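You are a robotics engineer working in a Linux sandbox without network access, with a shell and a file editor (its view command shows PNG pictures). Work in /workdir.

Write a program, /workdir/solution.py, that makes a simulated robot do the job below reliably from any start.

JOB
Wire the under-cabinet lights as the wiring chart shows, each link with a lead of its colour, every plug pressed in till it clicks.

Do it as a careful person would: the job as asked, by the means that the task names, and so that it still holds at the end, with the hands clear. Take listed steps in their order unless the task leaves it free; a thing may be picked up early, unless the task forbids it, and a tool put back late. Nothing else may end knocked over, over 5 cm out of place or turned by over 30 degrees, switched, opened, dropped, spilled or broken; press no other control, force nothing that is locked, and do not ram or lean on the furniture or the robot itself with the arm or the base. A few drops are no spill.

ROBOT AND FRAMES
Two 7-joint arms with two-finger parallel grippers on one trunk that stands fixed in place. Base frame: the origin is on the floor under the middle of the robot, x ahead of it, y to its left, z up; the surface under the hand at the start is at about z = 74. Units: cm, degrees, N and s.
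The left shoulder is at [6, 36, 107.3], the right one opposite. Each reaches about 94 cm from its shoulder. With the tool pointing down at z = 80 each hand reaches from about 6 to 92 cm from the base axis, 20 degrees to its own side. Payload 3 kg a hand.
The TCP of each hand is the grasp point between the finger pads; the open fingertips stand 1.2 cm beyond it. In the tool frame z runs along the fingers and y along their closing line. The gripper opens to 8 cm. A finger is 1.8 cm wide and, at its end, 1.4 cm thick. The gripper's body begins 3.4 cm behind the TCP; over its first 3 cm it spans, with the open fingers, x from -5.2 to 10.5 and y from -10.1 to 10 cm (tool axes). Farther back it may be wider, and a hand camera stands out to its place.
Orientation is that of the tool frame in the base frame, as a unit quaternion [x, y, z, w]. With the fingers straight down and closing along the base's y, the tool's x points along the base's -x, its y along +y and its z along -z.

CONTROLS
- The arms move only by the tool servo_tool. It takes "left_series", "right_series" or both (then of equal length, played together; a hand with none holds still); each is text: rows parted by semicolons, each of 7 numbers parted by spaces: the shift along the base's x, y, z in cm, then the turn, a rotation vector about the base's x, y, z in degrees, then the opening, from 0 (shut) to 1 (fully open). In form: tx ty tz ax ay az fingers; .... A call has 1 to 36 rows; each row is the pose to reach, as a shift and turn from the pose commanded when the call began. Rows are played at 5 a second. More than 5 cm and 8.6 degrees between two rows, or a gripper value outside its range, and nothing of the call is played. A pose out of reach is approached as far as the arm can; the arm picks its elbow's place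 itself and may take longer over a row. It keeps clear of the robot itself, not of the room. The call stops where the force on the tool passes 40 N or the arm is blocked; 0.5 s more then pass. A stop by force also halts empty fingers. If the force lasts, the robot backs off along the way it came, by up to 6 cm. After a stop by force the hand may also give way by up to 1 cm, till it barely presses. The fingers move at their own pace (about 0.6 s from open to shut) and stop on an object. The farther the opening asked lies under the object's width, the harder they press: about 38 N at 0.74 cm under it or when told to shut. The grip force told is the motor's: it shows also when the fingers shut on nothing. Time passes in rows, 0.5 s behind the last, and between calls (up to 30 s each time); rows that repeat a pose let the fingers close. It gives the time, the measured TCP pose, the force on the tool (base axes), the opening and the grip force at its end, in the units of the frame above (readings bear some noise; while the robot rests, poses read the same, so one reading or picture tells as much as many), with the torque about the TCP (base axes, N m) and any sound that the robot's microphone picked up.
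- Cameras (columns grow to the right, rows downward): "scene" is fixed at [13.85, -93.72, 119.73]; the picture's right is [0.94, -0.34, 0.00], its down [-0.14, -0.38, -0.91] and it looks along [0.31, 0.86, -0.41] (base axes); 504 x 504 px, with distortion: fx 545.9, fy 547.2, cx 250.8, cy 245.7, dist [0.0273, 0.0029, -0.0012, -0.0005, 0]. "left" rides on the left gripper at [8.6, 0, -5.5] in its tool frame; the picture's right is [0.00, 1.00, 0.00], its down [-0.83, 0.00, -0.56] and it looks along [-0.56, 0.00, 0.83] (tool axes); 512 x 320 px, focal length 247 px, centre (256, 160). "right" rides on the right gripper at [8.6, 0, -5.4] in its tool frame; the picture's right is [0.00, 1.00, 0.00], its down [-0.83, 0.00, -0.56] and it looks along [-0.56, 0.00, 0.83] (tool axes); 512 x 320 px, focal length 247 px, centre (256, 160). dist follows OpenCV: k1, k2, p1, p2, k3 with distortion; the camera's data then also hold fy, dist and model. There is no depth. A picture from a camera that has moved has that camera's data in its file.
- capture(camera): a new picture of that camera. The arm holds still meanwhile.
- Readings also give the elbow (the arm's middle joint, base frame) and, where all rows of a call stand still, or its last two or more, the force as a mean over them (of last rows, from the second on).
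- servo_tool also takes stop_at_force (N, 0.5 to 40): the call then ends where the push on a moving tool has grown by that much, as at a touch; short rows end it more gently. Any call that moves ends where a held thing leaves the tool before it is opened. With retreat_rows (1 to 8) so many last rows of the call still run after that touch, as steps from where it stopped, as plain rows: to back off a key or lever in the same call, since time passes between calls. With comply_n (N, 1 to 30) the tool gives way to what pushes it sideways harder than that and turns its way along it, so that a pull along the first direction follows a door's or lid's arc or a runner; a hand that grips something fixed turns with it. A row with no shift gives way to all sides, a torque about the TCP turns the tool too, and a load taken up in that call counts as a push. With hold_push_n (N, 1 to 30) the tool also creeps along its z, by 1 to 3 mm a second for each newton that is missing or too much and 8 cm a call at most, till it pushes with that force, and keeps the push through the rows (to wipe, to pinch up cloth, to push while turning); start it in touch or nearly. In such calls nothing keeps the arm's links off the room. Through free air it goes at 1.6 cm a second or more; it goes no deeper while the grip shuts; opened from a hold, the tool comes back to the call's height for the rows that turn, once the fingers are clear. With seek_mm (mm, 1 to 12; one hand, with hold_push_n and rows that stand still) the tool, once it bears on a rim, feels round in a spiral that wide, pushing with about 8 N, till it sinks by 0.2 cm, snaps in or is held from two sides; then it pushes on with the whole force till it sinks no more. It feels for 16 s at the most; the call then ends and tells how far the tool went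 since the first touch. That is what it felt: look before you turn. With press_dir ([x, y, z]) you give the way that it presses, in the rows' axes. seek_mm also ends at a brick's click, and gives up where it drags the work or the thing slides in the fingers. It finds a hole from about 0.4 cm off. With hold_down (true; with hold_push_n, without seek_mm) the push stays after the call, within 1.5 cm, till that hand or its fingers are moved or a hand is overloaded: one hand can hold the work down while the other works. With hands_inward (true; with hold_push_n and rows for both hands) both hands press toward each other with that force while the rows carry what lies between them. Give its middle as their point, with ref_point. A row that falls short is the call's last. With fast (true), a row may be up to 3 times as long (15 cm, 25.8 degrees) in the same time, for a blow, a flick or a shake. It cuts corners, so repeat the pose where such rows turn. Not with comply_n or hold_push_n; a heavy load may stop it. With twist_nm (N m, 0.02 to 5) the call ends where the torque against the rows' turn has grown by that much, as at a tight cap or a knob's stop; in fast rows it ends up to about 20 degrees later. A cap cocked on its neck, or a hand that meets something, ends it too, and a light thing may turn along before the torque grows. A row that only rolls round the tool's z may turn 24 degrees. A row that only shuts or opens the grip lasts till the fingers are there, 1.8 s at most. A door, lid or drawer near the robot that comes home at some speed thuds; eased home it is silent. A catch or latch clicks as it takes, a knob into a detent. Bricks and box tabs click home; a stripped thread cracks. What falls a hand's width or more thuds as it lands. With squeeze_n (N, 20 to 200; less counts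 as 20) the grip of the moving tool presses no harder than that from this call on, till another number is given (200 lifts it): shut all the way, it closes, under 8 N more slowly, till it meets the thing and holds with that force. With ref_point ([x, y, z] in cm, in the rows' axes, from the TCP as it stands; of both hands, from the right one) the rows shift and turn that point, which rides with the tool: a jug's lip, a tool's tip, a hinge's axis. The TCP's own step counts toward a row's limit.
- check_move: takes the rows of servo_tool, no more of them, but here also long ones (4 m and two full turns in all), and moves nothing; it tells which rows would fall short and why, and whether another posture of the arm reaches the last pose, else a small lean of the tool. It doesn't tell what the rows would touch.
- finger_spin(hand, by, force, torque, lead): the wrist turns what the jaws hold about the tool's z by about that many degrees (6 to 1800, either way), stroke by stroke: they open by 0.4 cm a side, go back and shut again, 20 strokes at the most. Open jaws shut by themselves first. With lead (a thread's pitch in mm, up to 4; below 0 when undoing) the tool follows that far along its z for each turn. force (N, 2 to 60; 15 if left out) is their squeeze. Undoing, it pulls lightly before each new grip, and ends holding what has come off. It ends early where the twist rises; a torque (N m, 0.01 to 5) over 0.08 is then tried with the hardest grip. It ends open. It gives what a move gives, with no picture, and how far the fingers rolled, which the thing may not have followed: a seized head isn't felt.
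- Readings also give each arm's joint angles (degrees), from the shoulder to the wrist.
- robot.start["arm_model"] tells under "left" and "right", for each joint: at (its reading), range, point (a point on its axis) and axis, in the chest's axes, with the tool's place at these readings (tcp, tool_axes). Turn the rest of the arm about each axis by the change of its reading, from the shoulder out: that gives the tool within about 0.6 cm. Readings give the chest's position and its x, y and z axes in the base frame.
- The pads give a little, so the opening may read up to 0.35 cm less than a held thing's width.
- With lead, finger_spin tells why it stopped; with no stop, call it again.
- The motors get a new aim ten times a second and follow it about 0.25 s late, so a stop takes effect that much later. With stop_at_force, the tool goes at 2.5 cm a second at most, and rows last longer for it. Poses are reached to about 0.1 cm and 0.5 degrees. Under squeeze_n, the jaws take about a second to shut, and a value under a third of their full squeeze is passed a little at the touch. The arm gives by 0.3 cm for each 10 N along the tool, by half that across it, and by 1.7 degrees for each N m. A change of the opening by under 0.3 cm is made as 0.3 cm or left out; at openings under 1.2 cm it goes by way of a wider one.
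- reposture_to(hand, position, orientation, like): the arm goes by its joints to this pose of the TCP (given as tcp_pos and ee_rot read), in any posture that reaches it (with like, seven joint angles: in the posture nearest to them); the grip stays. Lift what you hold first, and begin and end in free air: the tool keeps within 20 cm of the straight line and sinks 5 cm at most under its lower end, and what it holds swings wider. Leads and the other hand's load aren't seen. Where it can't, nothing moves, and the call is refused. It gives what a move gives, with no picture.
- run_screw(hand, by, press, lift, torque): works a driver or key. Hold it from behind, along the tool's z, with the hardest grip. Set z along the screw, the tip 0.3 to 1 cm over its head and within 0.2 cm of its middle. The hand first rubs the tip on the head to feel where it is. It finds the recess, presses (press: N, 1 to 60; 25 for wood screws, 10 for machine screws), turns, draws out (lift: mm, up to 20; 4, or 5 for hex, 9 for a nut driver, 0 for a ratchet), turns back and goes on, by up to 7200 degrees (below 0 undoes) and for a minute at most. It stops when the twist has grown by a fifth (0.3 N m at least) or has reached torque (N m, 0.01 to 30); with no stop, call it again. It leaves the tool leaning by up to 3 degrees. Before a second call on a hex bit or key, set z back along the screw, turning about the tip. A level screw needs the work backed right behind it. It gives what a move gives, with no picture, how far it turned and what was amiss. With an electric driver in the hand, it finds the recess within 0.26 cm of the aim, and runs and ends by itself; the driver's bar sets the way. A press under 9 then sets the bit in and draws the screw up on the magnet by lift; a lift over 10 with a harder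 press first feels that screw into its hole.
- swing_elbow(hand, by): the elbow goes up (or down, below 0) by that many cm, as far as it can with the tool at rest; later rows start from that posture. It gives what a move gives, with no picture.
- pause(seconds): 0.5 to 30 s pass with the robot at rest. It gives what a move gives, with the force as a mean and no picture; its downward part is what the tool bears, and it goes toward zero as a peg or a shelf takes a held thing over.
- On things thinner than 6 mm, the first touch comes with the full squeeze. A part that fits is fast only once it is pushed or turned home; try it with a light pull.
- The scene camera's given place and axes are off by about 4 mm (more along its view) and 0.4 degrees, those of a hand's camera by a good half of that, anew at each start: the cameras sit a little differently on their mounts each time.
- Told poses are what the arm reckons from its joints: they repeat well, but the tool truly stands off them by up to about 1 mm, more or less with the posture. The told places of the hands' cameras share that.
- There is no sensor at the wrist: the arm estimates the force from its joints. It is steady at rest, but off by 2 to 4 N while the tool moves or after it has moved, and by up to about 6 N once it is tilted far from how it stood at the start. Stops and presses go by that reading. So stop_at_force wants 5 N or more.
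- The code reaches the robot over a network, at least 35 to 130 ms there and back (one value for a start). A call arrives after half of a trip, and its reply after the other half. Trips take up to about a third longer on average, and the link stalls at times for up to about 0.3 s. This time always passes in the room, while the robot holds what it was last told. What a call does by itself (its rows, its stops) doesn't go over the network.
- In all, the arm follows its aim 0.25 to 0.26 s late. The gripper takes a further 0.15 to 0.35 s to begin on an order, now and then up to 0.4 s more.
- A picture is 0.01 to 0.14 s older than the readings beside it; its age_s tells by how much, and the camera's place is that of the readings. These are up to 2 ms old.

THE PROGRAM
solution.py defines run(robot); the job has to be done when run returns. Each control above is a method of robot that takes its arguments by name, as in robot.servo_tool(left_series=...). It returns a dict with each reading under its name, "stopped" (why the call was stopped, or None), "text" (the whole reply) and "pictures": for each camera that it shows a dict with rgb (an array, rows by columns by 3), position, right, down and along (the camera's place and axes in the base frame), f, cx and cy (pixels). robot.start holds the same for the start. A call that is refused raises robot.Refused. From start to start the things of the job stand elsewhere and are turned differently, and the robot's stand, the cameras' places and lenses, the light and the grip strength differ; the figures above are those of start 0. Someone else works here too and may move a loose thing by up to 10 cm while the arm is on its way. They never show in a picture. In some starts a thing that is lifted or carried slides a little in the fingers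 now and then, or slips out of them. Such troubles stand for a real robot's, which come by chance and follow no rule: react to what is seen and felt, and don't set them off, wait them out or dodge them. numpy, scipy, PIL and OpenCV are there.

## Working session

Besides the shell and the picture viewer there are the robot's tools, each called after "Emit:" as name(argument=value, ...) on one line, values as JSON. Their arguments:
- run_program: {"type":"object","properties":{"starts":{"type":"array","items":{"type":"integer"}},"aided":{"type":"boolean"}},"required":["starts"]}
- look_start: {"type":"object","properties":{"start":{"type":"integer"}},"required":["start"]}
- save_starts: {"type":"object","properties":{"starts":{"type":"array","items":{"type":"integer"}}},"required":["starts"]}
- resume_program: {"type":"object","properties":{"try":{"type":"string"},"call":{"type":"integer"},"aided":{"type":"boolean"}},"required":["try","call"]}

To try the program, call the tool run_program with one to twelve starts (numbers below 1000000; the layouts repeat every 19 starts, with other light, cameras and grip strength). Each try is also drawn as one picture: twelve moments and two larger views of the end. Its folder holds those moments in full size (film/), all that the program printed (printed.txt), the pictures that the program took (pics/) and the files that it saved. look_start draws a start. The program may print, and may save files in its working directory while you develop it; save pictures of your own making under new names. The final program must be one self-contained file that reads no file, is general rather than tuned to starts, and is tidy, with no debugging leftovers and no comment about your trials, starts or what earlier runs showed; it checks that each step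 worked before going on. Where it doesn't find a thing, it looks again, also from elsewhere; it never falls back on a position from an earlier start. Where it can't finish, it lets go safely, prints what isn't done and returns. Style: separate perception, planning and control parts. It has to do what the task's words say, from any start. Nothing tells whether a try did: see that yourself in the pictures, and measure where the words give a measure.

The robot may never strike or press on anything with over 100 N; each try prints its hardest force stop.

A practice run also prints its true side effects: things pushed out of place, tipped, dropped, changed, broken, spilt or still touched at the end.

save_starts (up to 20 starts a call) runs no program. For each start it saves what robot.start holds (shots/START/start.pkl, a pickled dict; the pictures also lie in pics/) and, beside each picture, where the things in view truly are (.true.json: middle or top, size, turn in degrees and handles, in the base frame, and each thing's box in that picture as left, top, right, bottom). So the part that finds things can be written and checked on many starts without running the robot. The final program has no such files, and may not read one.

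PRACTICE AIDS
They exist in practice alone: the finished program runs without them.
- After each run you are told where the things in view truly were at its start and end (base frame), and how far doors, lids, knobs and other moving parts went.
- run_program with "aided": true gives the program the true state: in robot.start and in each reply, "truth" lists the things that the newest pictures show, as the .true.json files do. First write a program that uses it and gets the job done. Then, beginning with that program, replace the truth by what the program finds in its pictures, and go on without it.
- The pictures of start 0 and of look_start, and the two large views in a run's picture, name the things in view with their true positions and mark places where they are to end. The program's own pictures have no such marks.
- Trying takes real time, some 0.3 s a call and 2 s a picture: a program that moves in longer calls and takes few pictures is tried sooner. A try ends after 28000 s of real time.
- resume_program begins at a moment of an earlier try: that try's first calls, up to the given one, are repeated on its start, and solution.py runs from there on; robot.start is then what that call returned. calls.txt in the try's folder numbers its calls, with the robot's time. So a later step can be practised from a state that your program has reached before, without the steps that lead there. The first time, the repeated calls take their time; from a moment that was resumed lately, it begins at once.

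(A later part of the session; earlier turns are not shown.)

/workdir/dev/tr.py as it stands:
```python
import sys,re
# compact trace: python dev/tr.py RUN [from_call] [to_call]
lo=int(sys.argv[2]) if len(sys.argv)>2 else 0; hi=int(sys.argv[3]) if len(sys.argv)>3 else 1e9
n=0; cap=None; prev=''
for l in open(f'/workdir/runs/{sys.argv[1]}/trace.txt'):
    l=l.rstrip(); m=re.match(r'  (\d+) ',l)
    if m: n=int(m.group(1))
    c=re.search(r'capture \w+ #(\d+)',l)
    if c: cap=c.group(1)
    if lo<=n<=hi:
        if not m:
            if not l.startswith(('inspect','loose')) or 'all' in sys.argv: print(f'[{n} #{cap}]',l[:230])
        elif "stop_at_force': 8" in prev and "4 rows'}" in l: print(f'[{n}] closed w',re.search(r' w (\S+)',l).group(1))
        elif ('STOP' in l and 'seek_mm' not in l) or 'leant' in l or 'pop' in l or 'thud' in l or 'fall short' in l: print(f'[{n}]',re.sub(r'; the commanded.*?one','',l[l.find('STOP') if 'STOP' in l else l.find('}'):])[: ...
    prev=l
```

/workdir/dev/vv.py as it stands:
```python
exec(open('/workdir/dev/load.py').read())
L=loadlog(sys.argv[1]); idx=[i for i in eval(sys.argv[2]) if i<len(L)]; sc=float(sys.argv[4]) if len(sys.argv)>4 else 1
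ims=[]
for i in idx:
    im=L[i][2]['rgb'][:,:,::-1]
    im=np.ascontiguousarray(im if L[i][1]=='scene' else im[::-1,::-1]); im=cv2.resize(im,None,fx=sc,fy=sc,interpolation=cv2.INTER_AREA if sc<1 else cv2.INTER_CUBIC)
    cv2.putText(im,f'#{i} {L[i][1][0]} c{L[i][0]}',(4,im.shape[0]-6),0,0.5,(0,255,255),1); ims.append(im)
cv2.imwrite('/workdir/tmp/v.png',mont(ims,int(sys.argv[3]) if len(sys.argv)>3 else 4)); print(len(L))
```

```bash
cd /workdir && ls runs | tail -40; cat tmp/t46.py; cat tmp/t45.py; cat dev/load.py; cat dev/rec.py; cat tmp/t26.py tmp/t28.py
```

```text
011_start36
011_start37
012_start36
013_start36
014_start36
015_start50
015_start51
015_start52
015_start53
015_start54
015_start55
015_start56
015_start57
015_start58
015_start59
015_start60
015_start61
016_start60
017_start53
018_start53
019_start57
020_start53
021_start76
021_start79
021_start80
021_start81
021_start83
021_start84
021_start85
021_start86
021_start90
021_start91
021_start92
021_start93
022_start79
023_start79
024_start79
025_start79
026_start79
027_start79
exec(open('/workdir/dev/load.py').read())
sock=sys.argv[1]; ims=[]
for f in sorted(sum((glob.glob(f'runs/{p}_*/trace.txt') for p in sys.argv[2:]),[])):
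    run=f.split('/')[1]; L=None; fresh=False
    for l in open(f):
        if l.startswith('board ['): b=Board(*map(float,re.search(r'board \[(.*?)\]',l)[1].split()))
        c=re.search(r'capture \w+ #(\d+)',l)
        if c: cap=int(c[1]); fresh=True
        if l.startswith('transfer'): tr=l
        if 'seek_mm' in l and fresh:
            fresh=False
            p=np.array(eval(re.search(r't=\S+ (\[.*?\])',l)[1])); s=min(SOCKETS,key=lambda s:np.linalg.norm((b.socket(s)-p)[:2]))
            res='OK' if 'heard: snap' in l else 'X' if 'sank' in l else 'o'
            if s==sock or sock=='bad' and res!='OK' and s!='sink IN':
                L=L or loadlog(run)
                im=cv2.resize(np.ascontiguousarray(L[cap][2]['rgb'][::-1,::-1,::-1][:190,110:430]),None,fx=1,fy=1)
                m=re.search(r'(\w+) \S+ slant (\S+) offset (\S+) droll (\S+)',tr)
                cv2.putText(im,f'{run[-2:]} {res} {m[1][0]} s{m[2]} r{m[4]} {s if sock=="bad" else ""}',(3,182),0,.55,(0,255,0) if res=='OK' else (0,255,255),2); ims.append(im)
cv2.imwrite('tmp/v.png',mont(ims,5))
import glob,re,sys,collections
order=['hub 2','range IN','hub 1','sink IN','hub 3','nook IN','dimmer OUT','hub IN','driver OUT','dimmer IN','corner IN','range OUT']
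exec(open('dev/p0_model.py').read())
print('      ',' '.join('%-10s'%o for o in order))
for f in sorted(sum((glob.glob(f'runs/{p}_*/trace.txt') for p in sys.argv[1:]),[])):
    R=collections.defaultdict(str); b=None
    for l in open(f):
        if l.startswith('board ['): b=Board(*map(float,re.search(r'board \[(.*?)\]',l)[1].split()))
        if 'seek_mm' in l:
            p=np.array(eval(re.search(r't=\S+ (\[.*?\])',l)[1])); s=min(SOCKETS,key=lambda s:np.linalg.norm((b.socket(s)-p)[:2]))
            R[s]+='.' if 'heard: snap' in l else 'X' if 'sank' in l else 'o'
        if l.startswith('regrip'): R[s]+='r' if l.strip().endswith('True') else 'F'
    print(f[5:8],f[14:16],' '.join('%-10s'%R[o][:10] for o in order))
import sys,glob,pickle,json,numpy as np,cv2,time
np.set_printoptions(precision=2,suppress=True,linewidth=200)
for f in sorted(glob.glob('/workdir/dev/p[0-9]_*.py')): exec(compile(open(f).read(),f,'exec'))
def oldview(e,mounts):
    tag,h,p,st=e
    T=make_pose(st[h+'_tcp_pos'],Rotation.from_quat(st[h+'_ee_rot']).as_matrix())
    return View(p,h,T,st[h+'_gripper_width'],mounts[h])
def mont(ims, cols):
    h=max(i.shape[0] for i in ims); w=max(i.shape[1] for i in ims)
    M=np.zeros(((len(ims)+cols-1)//cols*h,cols*w,3),np.uint8)
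    for k,i in enumerate(ims): M[(k//cols)*h:(k//cols)*h+i.shape[0],(k%cols)*w:(k%cols)*w+i.shape[1]]=i
    return M
def draw(v,plugs=(),board=None,txt='',sc=1,base=None):
    im=np.ascontiguousarray((v.rgb if base is None else base)[:,:,::-1]).copy()
    if sc!=1: im=cv2.resize(im,None,fx=sc,fy=sc,interpolation=cv2.INTER_CUBIC)
    P=lambda X: tuple(int(round(c)) for c in (v.project(X)[0]+.5)*sc-.5)
    if board is not None:
        for n in SOCKETS: cv2.circle(im,P(board.socket(n)),1,(0,255,0),-1)
    for p in plugs:
        cv2.line(im,P(p.at(0)),P(p.at(4.8)),(0,200,0),1); cv2.circle(im,P(p.at(0)),2,(255,0,255),-1)
        cv2.circle(im,P(p.at(1)),1,(0,255,255),-1);cv2.circle(im,P(p.at(3.6)),1,(0,255,255),-1)
    im=np.ascontiguousarray(im[::-1,::-1]); cv2.putText(im,txt,(5,im.shape[0]-8),0,0.5,(0,255,255),1); return im
def loadlog(run):
    L=pickle.load(open(f'/workdir/runs/{run}/log.pkl','rb'))
    for e in L:
        if isinstance(e[2]['rgb'],bytes): e[2]['rgb']=cv2.imdecode(np.frombuffer(e[2]['rgb'],'u1'),1)
    return L
# ---- development recorder (never part of the final program)
import pickle as _pk, time as _tm
class Rec:
    def __init__(s,robot):
        s._r=robot; s.start=robot.start; s.Refused=robot.Refused; s.log=[]; s.f=open('trace.txt','w'); s.t0=_tm.time(); s.truth=robot.start.get('truth'); s.n=0; s.st={k:v for k,v in robot.start.items() if k not in('pictures','text','arm_model')}
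    def note(s,*a): print(*a,file=s.f,flush=True)
    def __getattr__(s,name):
        fn=getattr(s._r,name)
        def call(**kw):
            short={k:(('%d rows'%(v.count(';')+1)) if k.endswith('_series') else (np.round(v,1).tolist() if isinstance(v,list) else v)) for k,v in kw.items()}
            try: o=fn(**kw)
            except s.Refused as e:
                s.note('  REFUSED',name,short,e); raise
            s.n+=1; s.st.update({k:v for k,v in o.items() if k not in('pictures','text','truth')})
            h=kw.get('hand') or kw.get('camera') or ('left' if 'left_series' in kw else 'right')
            if o.get('truth'): s.truth=o['truth']
            extra=[l for l in o['text'].split('\n') if l.startswith(('heard','the ')) or name=='check_move']
            if name=='check_move': s.note('  %d'%s.n,name,short,o['text'][:300].replace('\n',' | '))
            elif name=='capture': s.note('  %d'%s.n,name,h,'#%d'%len(s.log))
            else: s.note('  %d'%s.n,name,short,'t=%.0f/%.0f'%(o['time_s'],_tm.time()-s.t0),o.get(h+'_tcp_pos'),'w',o.get(h+'_gripper_width'),'F',o.get(h+'_contact_force'),'q',np.round(o.get(h+'_joint angles',[0])).astype(int).tolist(),'STOP '+o['stopped'] if o.get('stopped') else '',*extra)
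            if o.get('truth') and name!='check_move':
                R=Rotation.from_quat(s.st[h+'_ee_rot']).as_matrix() if h!='scene' else None
                for t in o['truth']:
                    if R is not None and 'plug' in t['name'] and np.linalg.norm(np.array(t['centre'])-s.st[h+'_tcp_pos'])<5:
                        e=(np.array(t['centre'])-s.st[h+'_tcp_pos'])@R; ti,ya=np.radians([t.get('tilt',0),t.get('yaw',0)+90])
                        a=np.array([np.sin(ti)*np.cos(ya),np.sin(ti)*np.sin(ya),-np.cos(ti)])@R
                        s.note('    near',t['centre'],'yaw',t.get('yaw'),'tilt',t.get('tilt'),'in tool',e.round(2))
            if name=='capture':
                p=dict(o['pictures'][kw['camera']]); 
                s.log.append((str(s.n),kw['camera'],p,dict(s.st,truth=o.get('truth'))))
            return o
        return call
    def save(s):
        for e in s.log:
            if not isinstance(e[2]['rgb'],bytes): e[2]['rgb']=cv2.imencode('.png',np.asarray(e[2]['rgb']))[1].tobytes()
        _pk.dump(s.log,open('log.pkl','wb'))
exec(open('/workdir/dev/load.py').read())
def setup(run):
    line=[l for l in open(f'/workdir/runs/{run}/trace.txt') if l.startswith('board [')][-1]
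    b=Board(*map(float,re.search(r'board \[(.*?)\]',line)[1].split()))
    M={h:np.array(eval(re.search(h+r"': array\((\[.*?\])",line)[1])) for h in HANDS}
    return b,M,loadlog(run)
if __name__=='__main__' and len(sys.argv)>1:
  ims=[]
  for arg in sys.argv[1:]:
    run,last,colour=arg.split(':'); last=int(last)
    b,M,L=setup(run); V=[oldview(e,M) for e in L[last-3:last+1]]
    cap=0
    for l in open(f'runs/{run}/trace.txt'):
        c=re.search(r'capture \w+ #(\d+)',l)
        if c: cap=int(c[1])
        if l.startswith('free') and cap==last: F=eval(l[5:]); break
    P=[Plug(colour,b.point(f[0]),unit(f[1]),f[2]) for f in F if f[3]>.75][:2]
    t=time.time(); C=[trace_cord(V,b,p) for p in P]; print(arg,time.time()-t,[c[::4,2]-74 for c in C])
    for v in V:
        im=np.ascontiguousarray(v.rgb[:,:,::-1]).copy()
        for c,col in zip(C,((0,0,255),(255,0,0))):
            for k,q in enumerate(v.project(c)[0]): cv2.circle(im,tuple(np.round(q).astype(int)),2 if k==12 else 1,col,-1)
        ims.append(cv2.resize(np.ascontiguousarray(im[::-1,::-1]),None,fx=.85,fy=.85,interpolation=cv2.INTER_AREA))
  cv2.imwrite('tmp/v.png',mont(ims,4))
exec(open('/workdir/dev/load.py').read())
s=pickle.load(open('shots/0/start.pkl','rb'))
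chest=make_pose(s['chest position'],np.array(s['chest axes']).T)
pl=Planner({h:Arm(s['arm_model'][h],chest,SIDE[h]) for h in HANDS})
b=Board(58,0,74,0)
def mk(col,sock,side,beta,r=7.5,tilt=50,daz=-6,roll=47):
    az=np.radians(beta+daz); be=np.radians(beta); t=np.radians(tilt)
    c=b.socket(sock)+[-r*np.sin(be),side*r*np.cos(be),0]; c[2]=74+0.1+2.3*np.cos(t)
    return Plug(col,c,np.array([-np.cos(az)*np.sin(t),-side*np.sin(az)*np.sin(t),-np.cos(t)]),roll if side<0 else 90-roll)
def case(k,done):
    col,a,c=LINKS[k]; seated={n:b.seated_plug(LINKS[j][0],n) for j in done for n in LINKS[j][1:]}
    cords=[cord_between(seated[u],seated[v]) for _,u,v in LINKS if u in seated and v in seated]
    seated[a]=b.seated_plug(col,a)
    for sg in (1,-1):
      out=[]
      for beta in (35,45,55,65,75,90):
        f=mk(col,a,sg,beta)
        T=pl.transfers(f,c,Obstacles(b,seated.values(),[],cords+[tether(seated[a],f)]),Obstacles(b,seated.values(),[],cords),True)
        out.append('%d: '%beta+('%2d %.1f s%d'%(len(T),T[0].entry.cost,np.round(np.degrees(np.arctan2(-T[0].grip[0, 2], T[0].grip[2, 2])))) if T else '--'))
      print(c,done,sg,' | '.join(out),flush=True)
if __name__=='__main__':
  case(0,[]); case(1,[0]); case(1,[0,3]); case(0,[3]); case(5,[0,1,2])
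```

```bash
cd /workdir && python dev/vv.py $(ls runs | grep ^027) "range(12)" 3 1.0
```

```text
9
```

View /workdir/tmp/v.png

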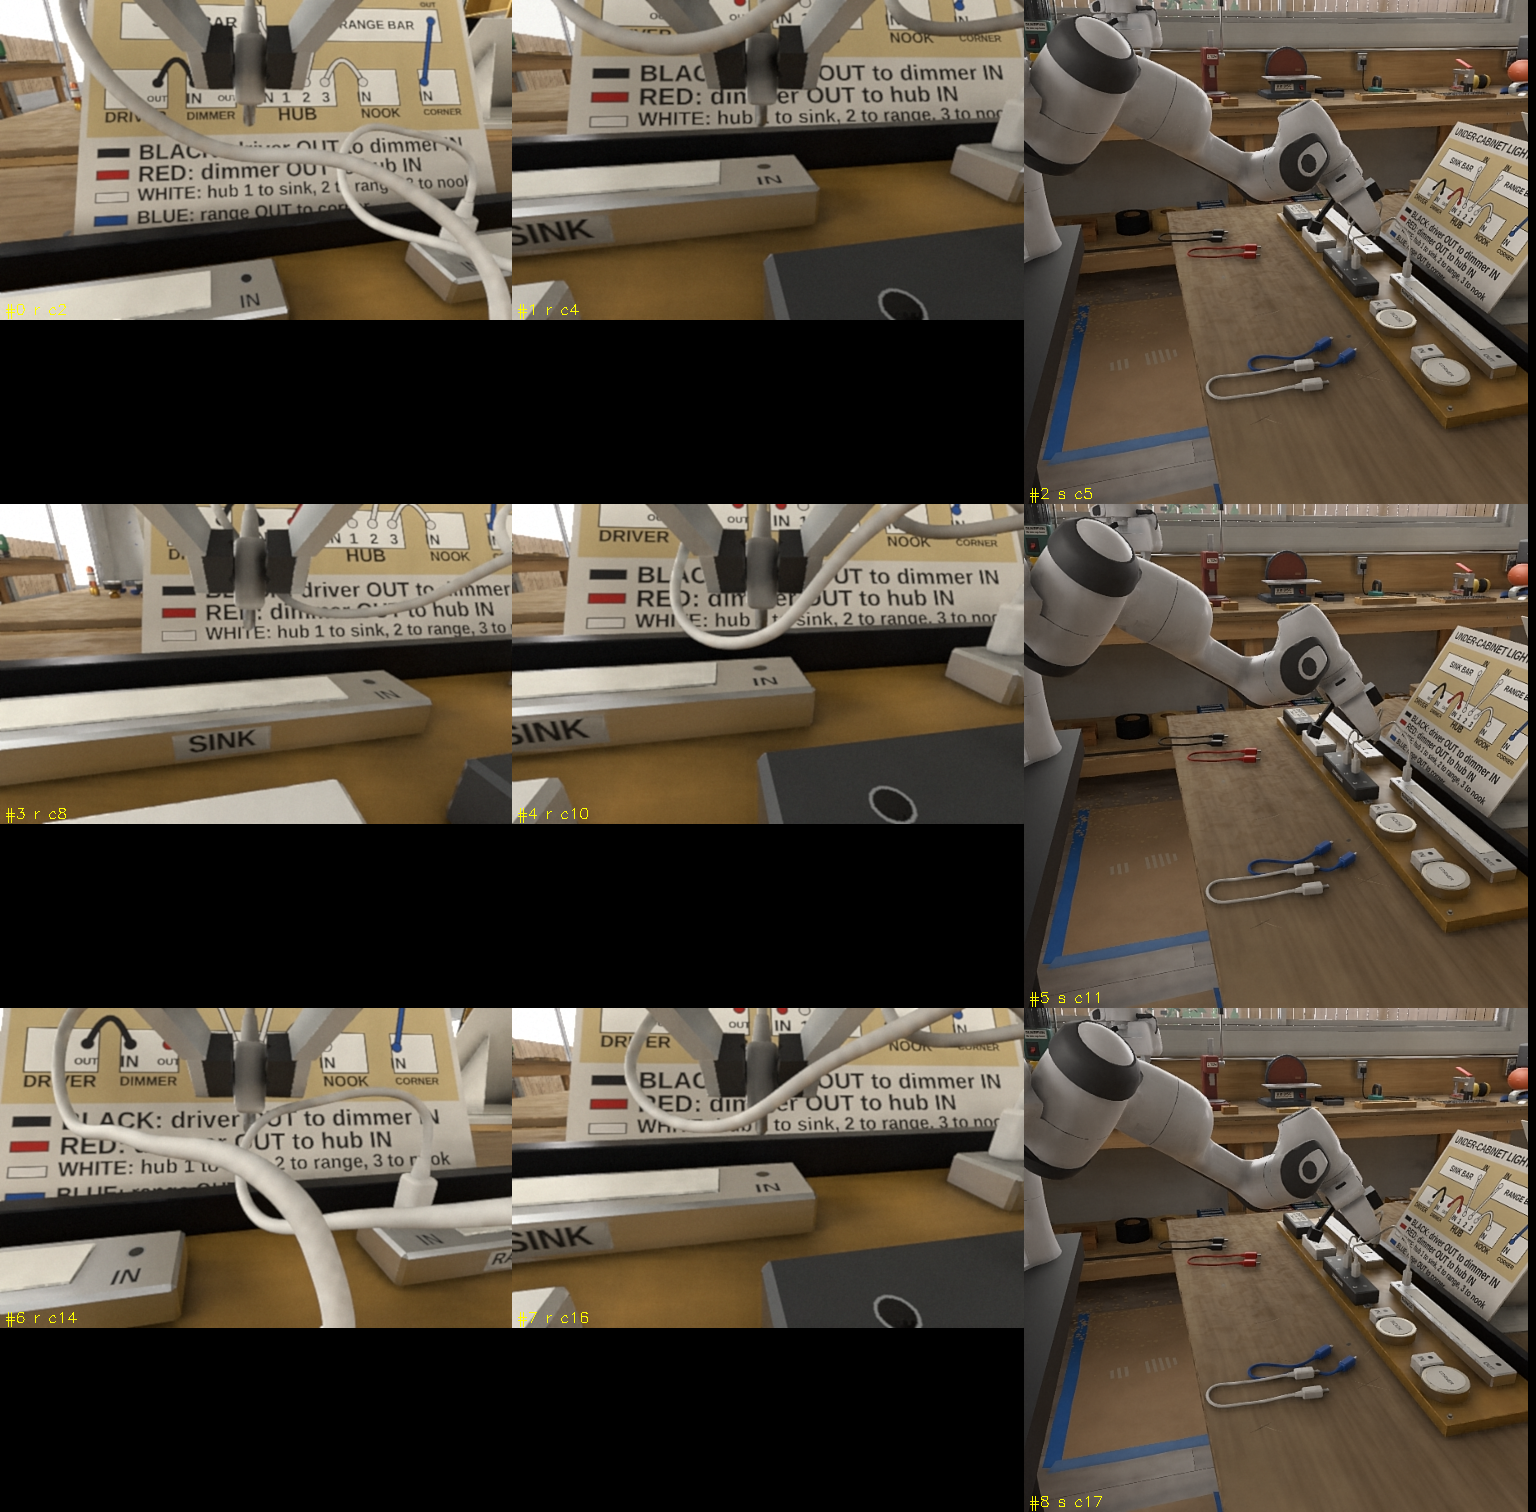

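```bash
cd /workdir && python tmp/t45.py 015 021; cp tmp/v.png tmp/v1.png; python tmp/t46.py "sink IN" 015 021; cp tmp/v.png tmp/v2.png
```

```text
       hub 2      range IN   hub 1      sink IN    hub 3      nook IN    dimmer OUT hub IN     driver OUT dimmer IN  corner IN  range OUT 
015 50 .          .          .          X          .          .          .          X          .          .          .          .         
015 51 X          .          .          X          .          .          .          .          .          .          .          .         
015 52 .          .          .          ooX.       .          .          .          .          .          .          .          .         
015 53 .          X                                                      .          .          .          .          o          .         
015 54 .          .          .          .          .          .          o..                   .          .          .          .         
015 55 .          .          X          oX.        .          .          .          .          X          .          .          .         
015 56 .          .          .          .          .          o          .          .          .          .          .          .         
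015 57 .          .          .          o.         .          .          .          .          .          .          .          .         
015 58 .          .          .          .          .          .          .          .          .          .          .          .         
015 59 .          o          .          .          .          .          .          .          o          .          .          X         
015 60 .          .          .          .          .          .          .          .          .          .          .          o         
015 61 .          X          .          .          .          .          .          .          .          .          .          .         
021 76 .          or         .          .          .          .          .          .          .          .          .....Xr...           
021 79 .          .          ...orXr.   XFFFXr     oXr        .          .          .          .          .          .          Xr        
021 80 .          .          .          XFFr       .          .          Xr         .          .          .          Xr         .         
021 81 .          .          .          .          .          .          .          .          .          .          .          .         
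021 83 .          .          .          .          .          .          .          .          .          .          .          .         
021 84 .          .          .          Xr         .          .          .          .          .          .          .          .         
021 85 Xr         .          .          .          .          X.         .          .          .          .          .          .         
021 86 .          .          .          or         .          .          .          .          .          .          .          .         
021 90 .          .          ..         .          or         .          .          .          Xr         .          .          .         
021 91 .          or         .          Xr         .          .          Xr         .          .          .          .          .         
021 92 .          .          ..         Xr         .          Xr         .          .          .          .          .          .         
021 93 .          .          .          .          .          .          .          .          .          .          .          or        
```

View /workdir/tmp/v2.png

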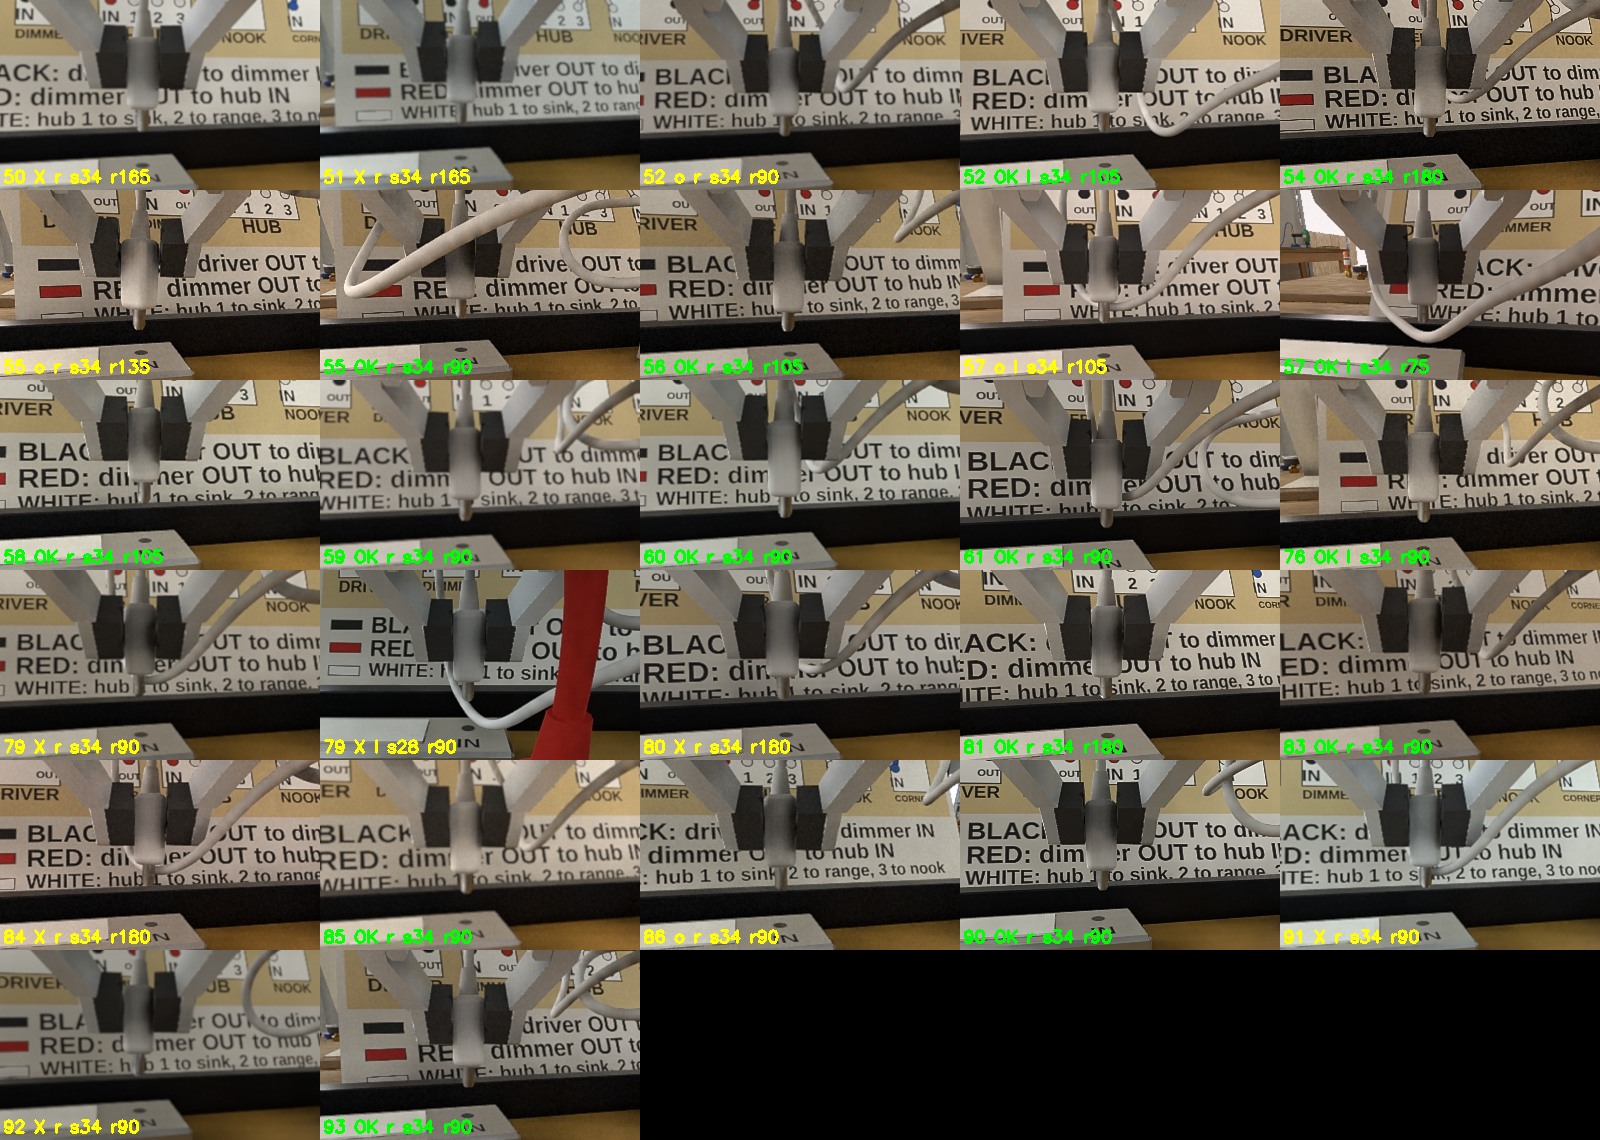

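```bash
cd /workdir && python tmp/t46.py "range IN" 015 021; for r in 021_start79 021_start80 021_start81 021_start83 021_start84 021_start85 021_start86 021_start90 021_start91 021_start92 021_start93; do echo $r; python dev/tr.py $r | awk '/=====/{p=($0 ~ /hub 1/)} p' | grep -E "^\[.*(transfer|free)" | tail -2 | cut -c1-210; done
```

```text
021_start79
[522 #113] free [([0.1, -1.1, 3.6], [-0.32, 0.42, -0.85], 37, 0.91)]
[525 #113] transfer left 4.62 slant 28 offset 0.93 droll 90 grasp z [ 0.16  0.41 -0.9 ] end z [ 0.47  0.   -0.88] 17 goal y [-1.  0.  0.]
021_start80
[98 #23] free [([-4.5, -4.2, 1.4], [-0.73, 0.37, -0.57], -27, 0.99), ([-3.6, 11.5, 0.6], [0.85, -0.53, 0.03], -1, 0.99), ([-5.9, 7.8, 0.6], [0.85, -0.52, 0.01], 2, 0.99), ([-16.0, 14.3, 0.4], [-0.73, 0.63, 0.25
[101 #23] transfer right 2.3 slant 34 offset 0.93 droll 180 grasp z [-0.27  0.27 -0.92] end z [ 0.55 -0.1  -0.83] 12 goal y [-0.17 -0.98  0.  ]
021_start81
[98 #24] free [([-5.4, -0.7, 2.1], [-0.16, 0.47, -0.87], -4, 0.97), ([3.7, 1.5, 6.5], [-0.09, -0.1, 0.99], -59, 0.75), ([4.4, -3.0, 5.1], [0.83, -0.51, -0.21], -3, 0.53)]
[102 #24] transfer right 1.64 slant 34 offset 0.93 droll 180 grasp z [ 0.18  0.01 -0.98] end z [ 0.55 -0.1  -0.83] 69 goal y [-0.17 -0.98  0.  ]
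021_start83
[105 #24] free [([-2.2, -3.0, 1.5], [-0.54, 0.54, -0.65], 44, 0.97), ([3.2, 1.7, 7.5], [-0.58, 0.09, 0.81], 19, 0.55), ([2.4, -7.1, 5.7], [0.73, -0.57, 0.38], 18, 0.55), ([-0.4, -4.3, 9.7], [0.14, -0.02, -0.99]
[108 #24] transfer right 2.62 slant 34 offset 0.93 droll 90 grasp z [-0.03  0.43 -0.9 ] end z [ 0.55 -0.1  -0.83] 22 goal y [-0.98  0.17  0.  ]
021_start84
[107 #24] free [([-2.9, -3.7, 1.7], [-0.52, 0.48, -0.7], -24, 0.96), ([3.1, 1.8, 7.5], [-0.59, -0.05, 0.8], -13, 0.52)]
[110 #24] transfer right 1.85 slant 34 offset 0.93 droll 180 grasp z [-0.01  0.33 -0.95] end z [ 0.55 -0.1  -0.83] 50 goal y [-0.17 -0.98  0.  ]
021_start85
[106 #24] free [([-2.6, -3.5, 1.5], [-0.62, 0.48, -0.62], 53, 0.98), ([1.8, -6.9, 5.5], [0.7, -0.52, 0.48], 28, 0.51)]
[109 #24] transfer right 3.06 slant 34 offset 0.93 droll 90 grasp z [-0.09  0.49 -0.86] end z [ 0.55 -0.1  -0.83] 33 goal y [-0.98  0.17  0.  ]
021_start86
[101 #23] free [([-3.6, -7.9, 0.6], [1.0, -0.1, 0.01], -2, 0.99), ([-2.9, -3.0, 1.6], [-0.51, 0.58, -0.64], 49, 0.99), ([-4.0, -12.3, 0.6], [0.99, -0.14, 0.02], 5, 0.94), ([-4.7, -8.5, 8.1], [0.99, -0.12, 0.02]
[105 #23] transfer right 2.89 slant 34 offset 0.93 droll 90 grasp z [-0.03  0.4  -0.91] end z [ 0.55 -0.1  -0.83] 37 goal y [-0.98  0.17  0.  ]
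021_start90
[147 #39] free [([-2.5, -5.1, 1.6], [-0.7, 0.34, -0.63], 54, 0.99)]
[150 #39] transfer right 2.43 slant 34 offset 0.93 droll 90 grasp z [-0.2   0.32 -0.93] end z [ 0.55 -0.1  -0.83] 28 goal y [-0.98  0.17  0.  ]
021_start91
[167 #40] free [([-2.9, -3.6, 1.6], [-0.61, 0.5, -0.62], 50, 0.99)]
[170 #40] transfer right 2.46 slant 34 offset 0.93 droll 90 grasp z [-0.12  0.4  -0.91] end z [ 0.55 -0.1  -0.83] 37 goal y [-0.98  0.17  0.  ]
021_start92
[145 #35] free [([-4.5, -2.0, 1.4], [-0.63, 0.57, -0.53], 52, 0.99), ([-6.1, 10.0, 0.7], [0.98, 0.2, 0.02], 3, 0.98), ([-7.0, 14.4, 0.8], [0.98, 0.16, 0.08], -7, 0.97), ([-1.0, -4.7, 10.0], [0.08, -0.0, -1.0], 
[148 #35] transfer right 2.96 slant 34 offset 0.93 droll 90 grasp z [-0.17  0.45 -0.88] end z [ 0.55 -0.1  -0.83] 12 goal y [-0.98  0.17  0.  ]
021_start93
[110 #24] free [([-2.0, -3.7, 1.5], [-0.57, 0.51, -0.64], 48, 0.99), ([3.8, 1.6, 6.2], [-0.07, -0.03, 1.0], -60, 0.77), ([-0.4, 4.9, 9.2], [0.19, 0.03, -0.98], 50, 0.59), ([1.9, -6.7, 4.5], [0.79, -0.53, 0.3], 
[113 #24] transfer right 3.18 slant 34 offset 0.93 droll 90 grasp z [-0.07  0.4  -0.92] end z [ 0.55 -0.1  -0.83] 22 goal y [-0.98  0.17  0.  ]
```

View /workdir/tmp/v.png

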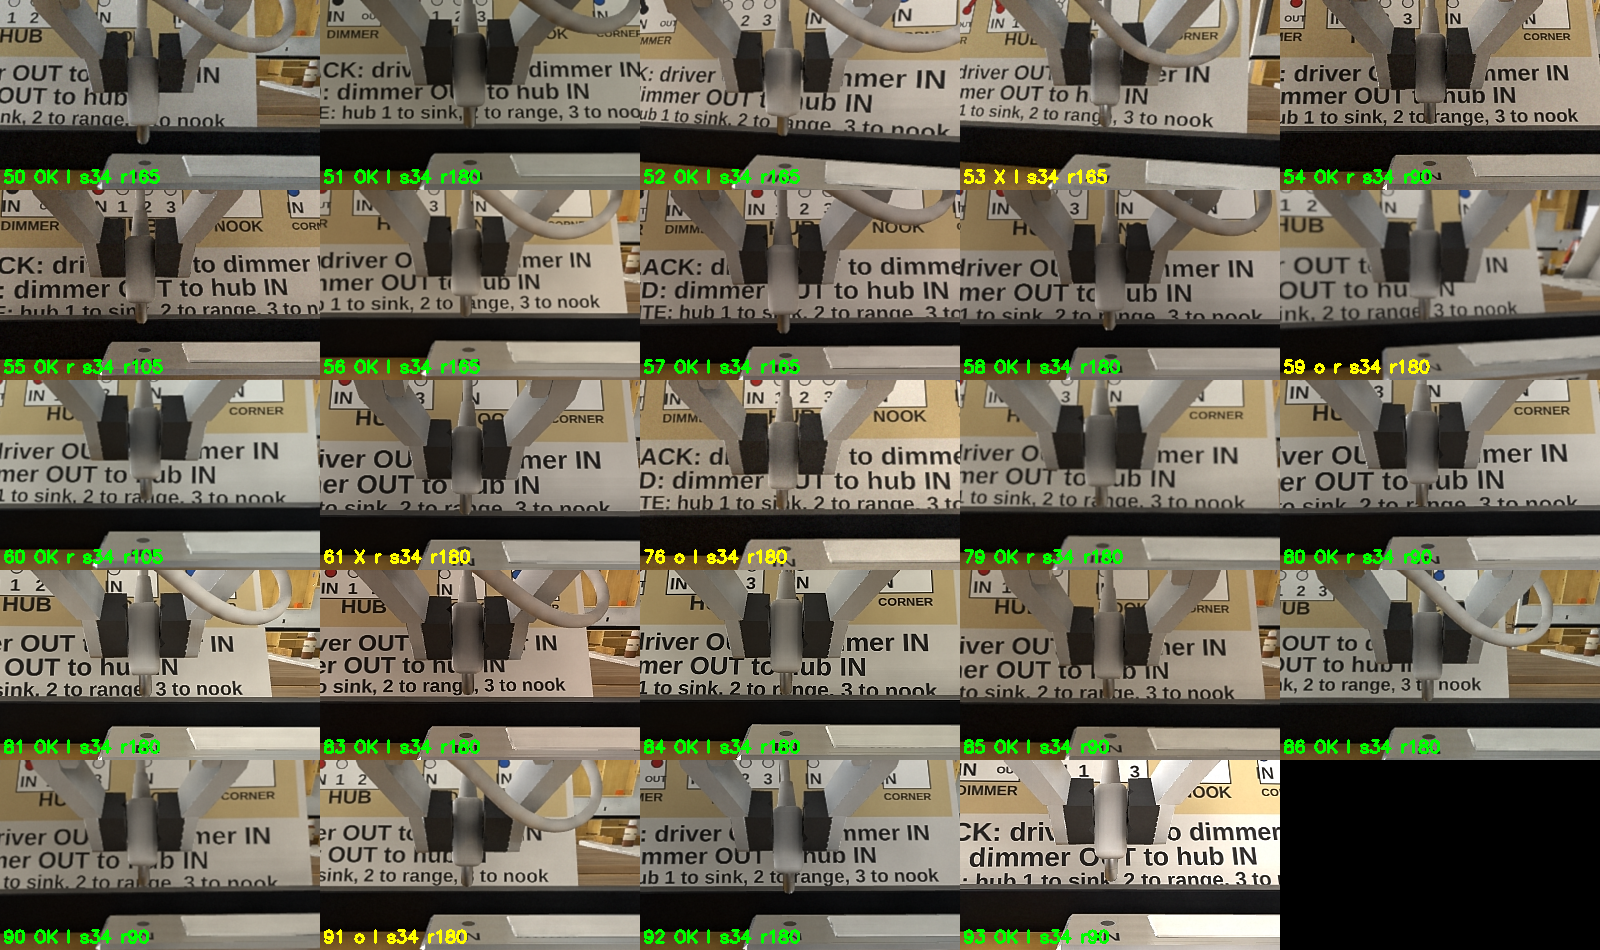

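```bash
cd /workdir && python tmp/t46.py bad 015 021
```

```text
(no output)
```

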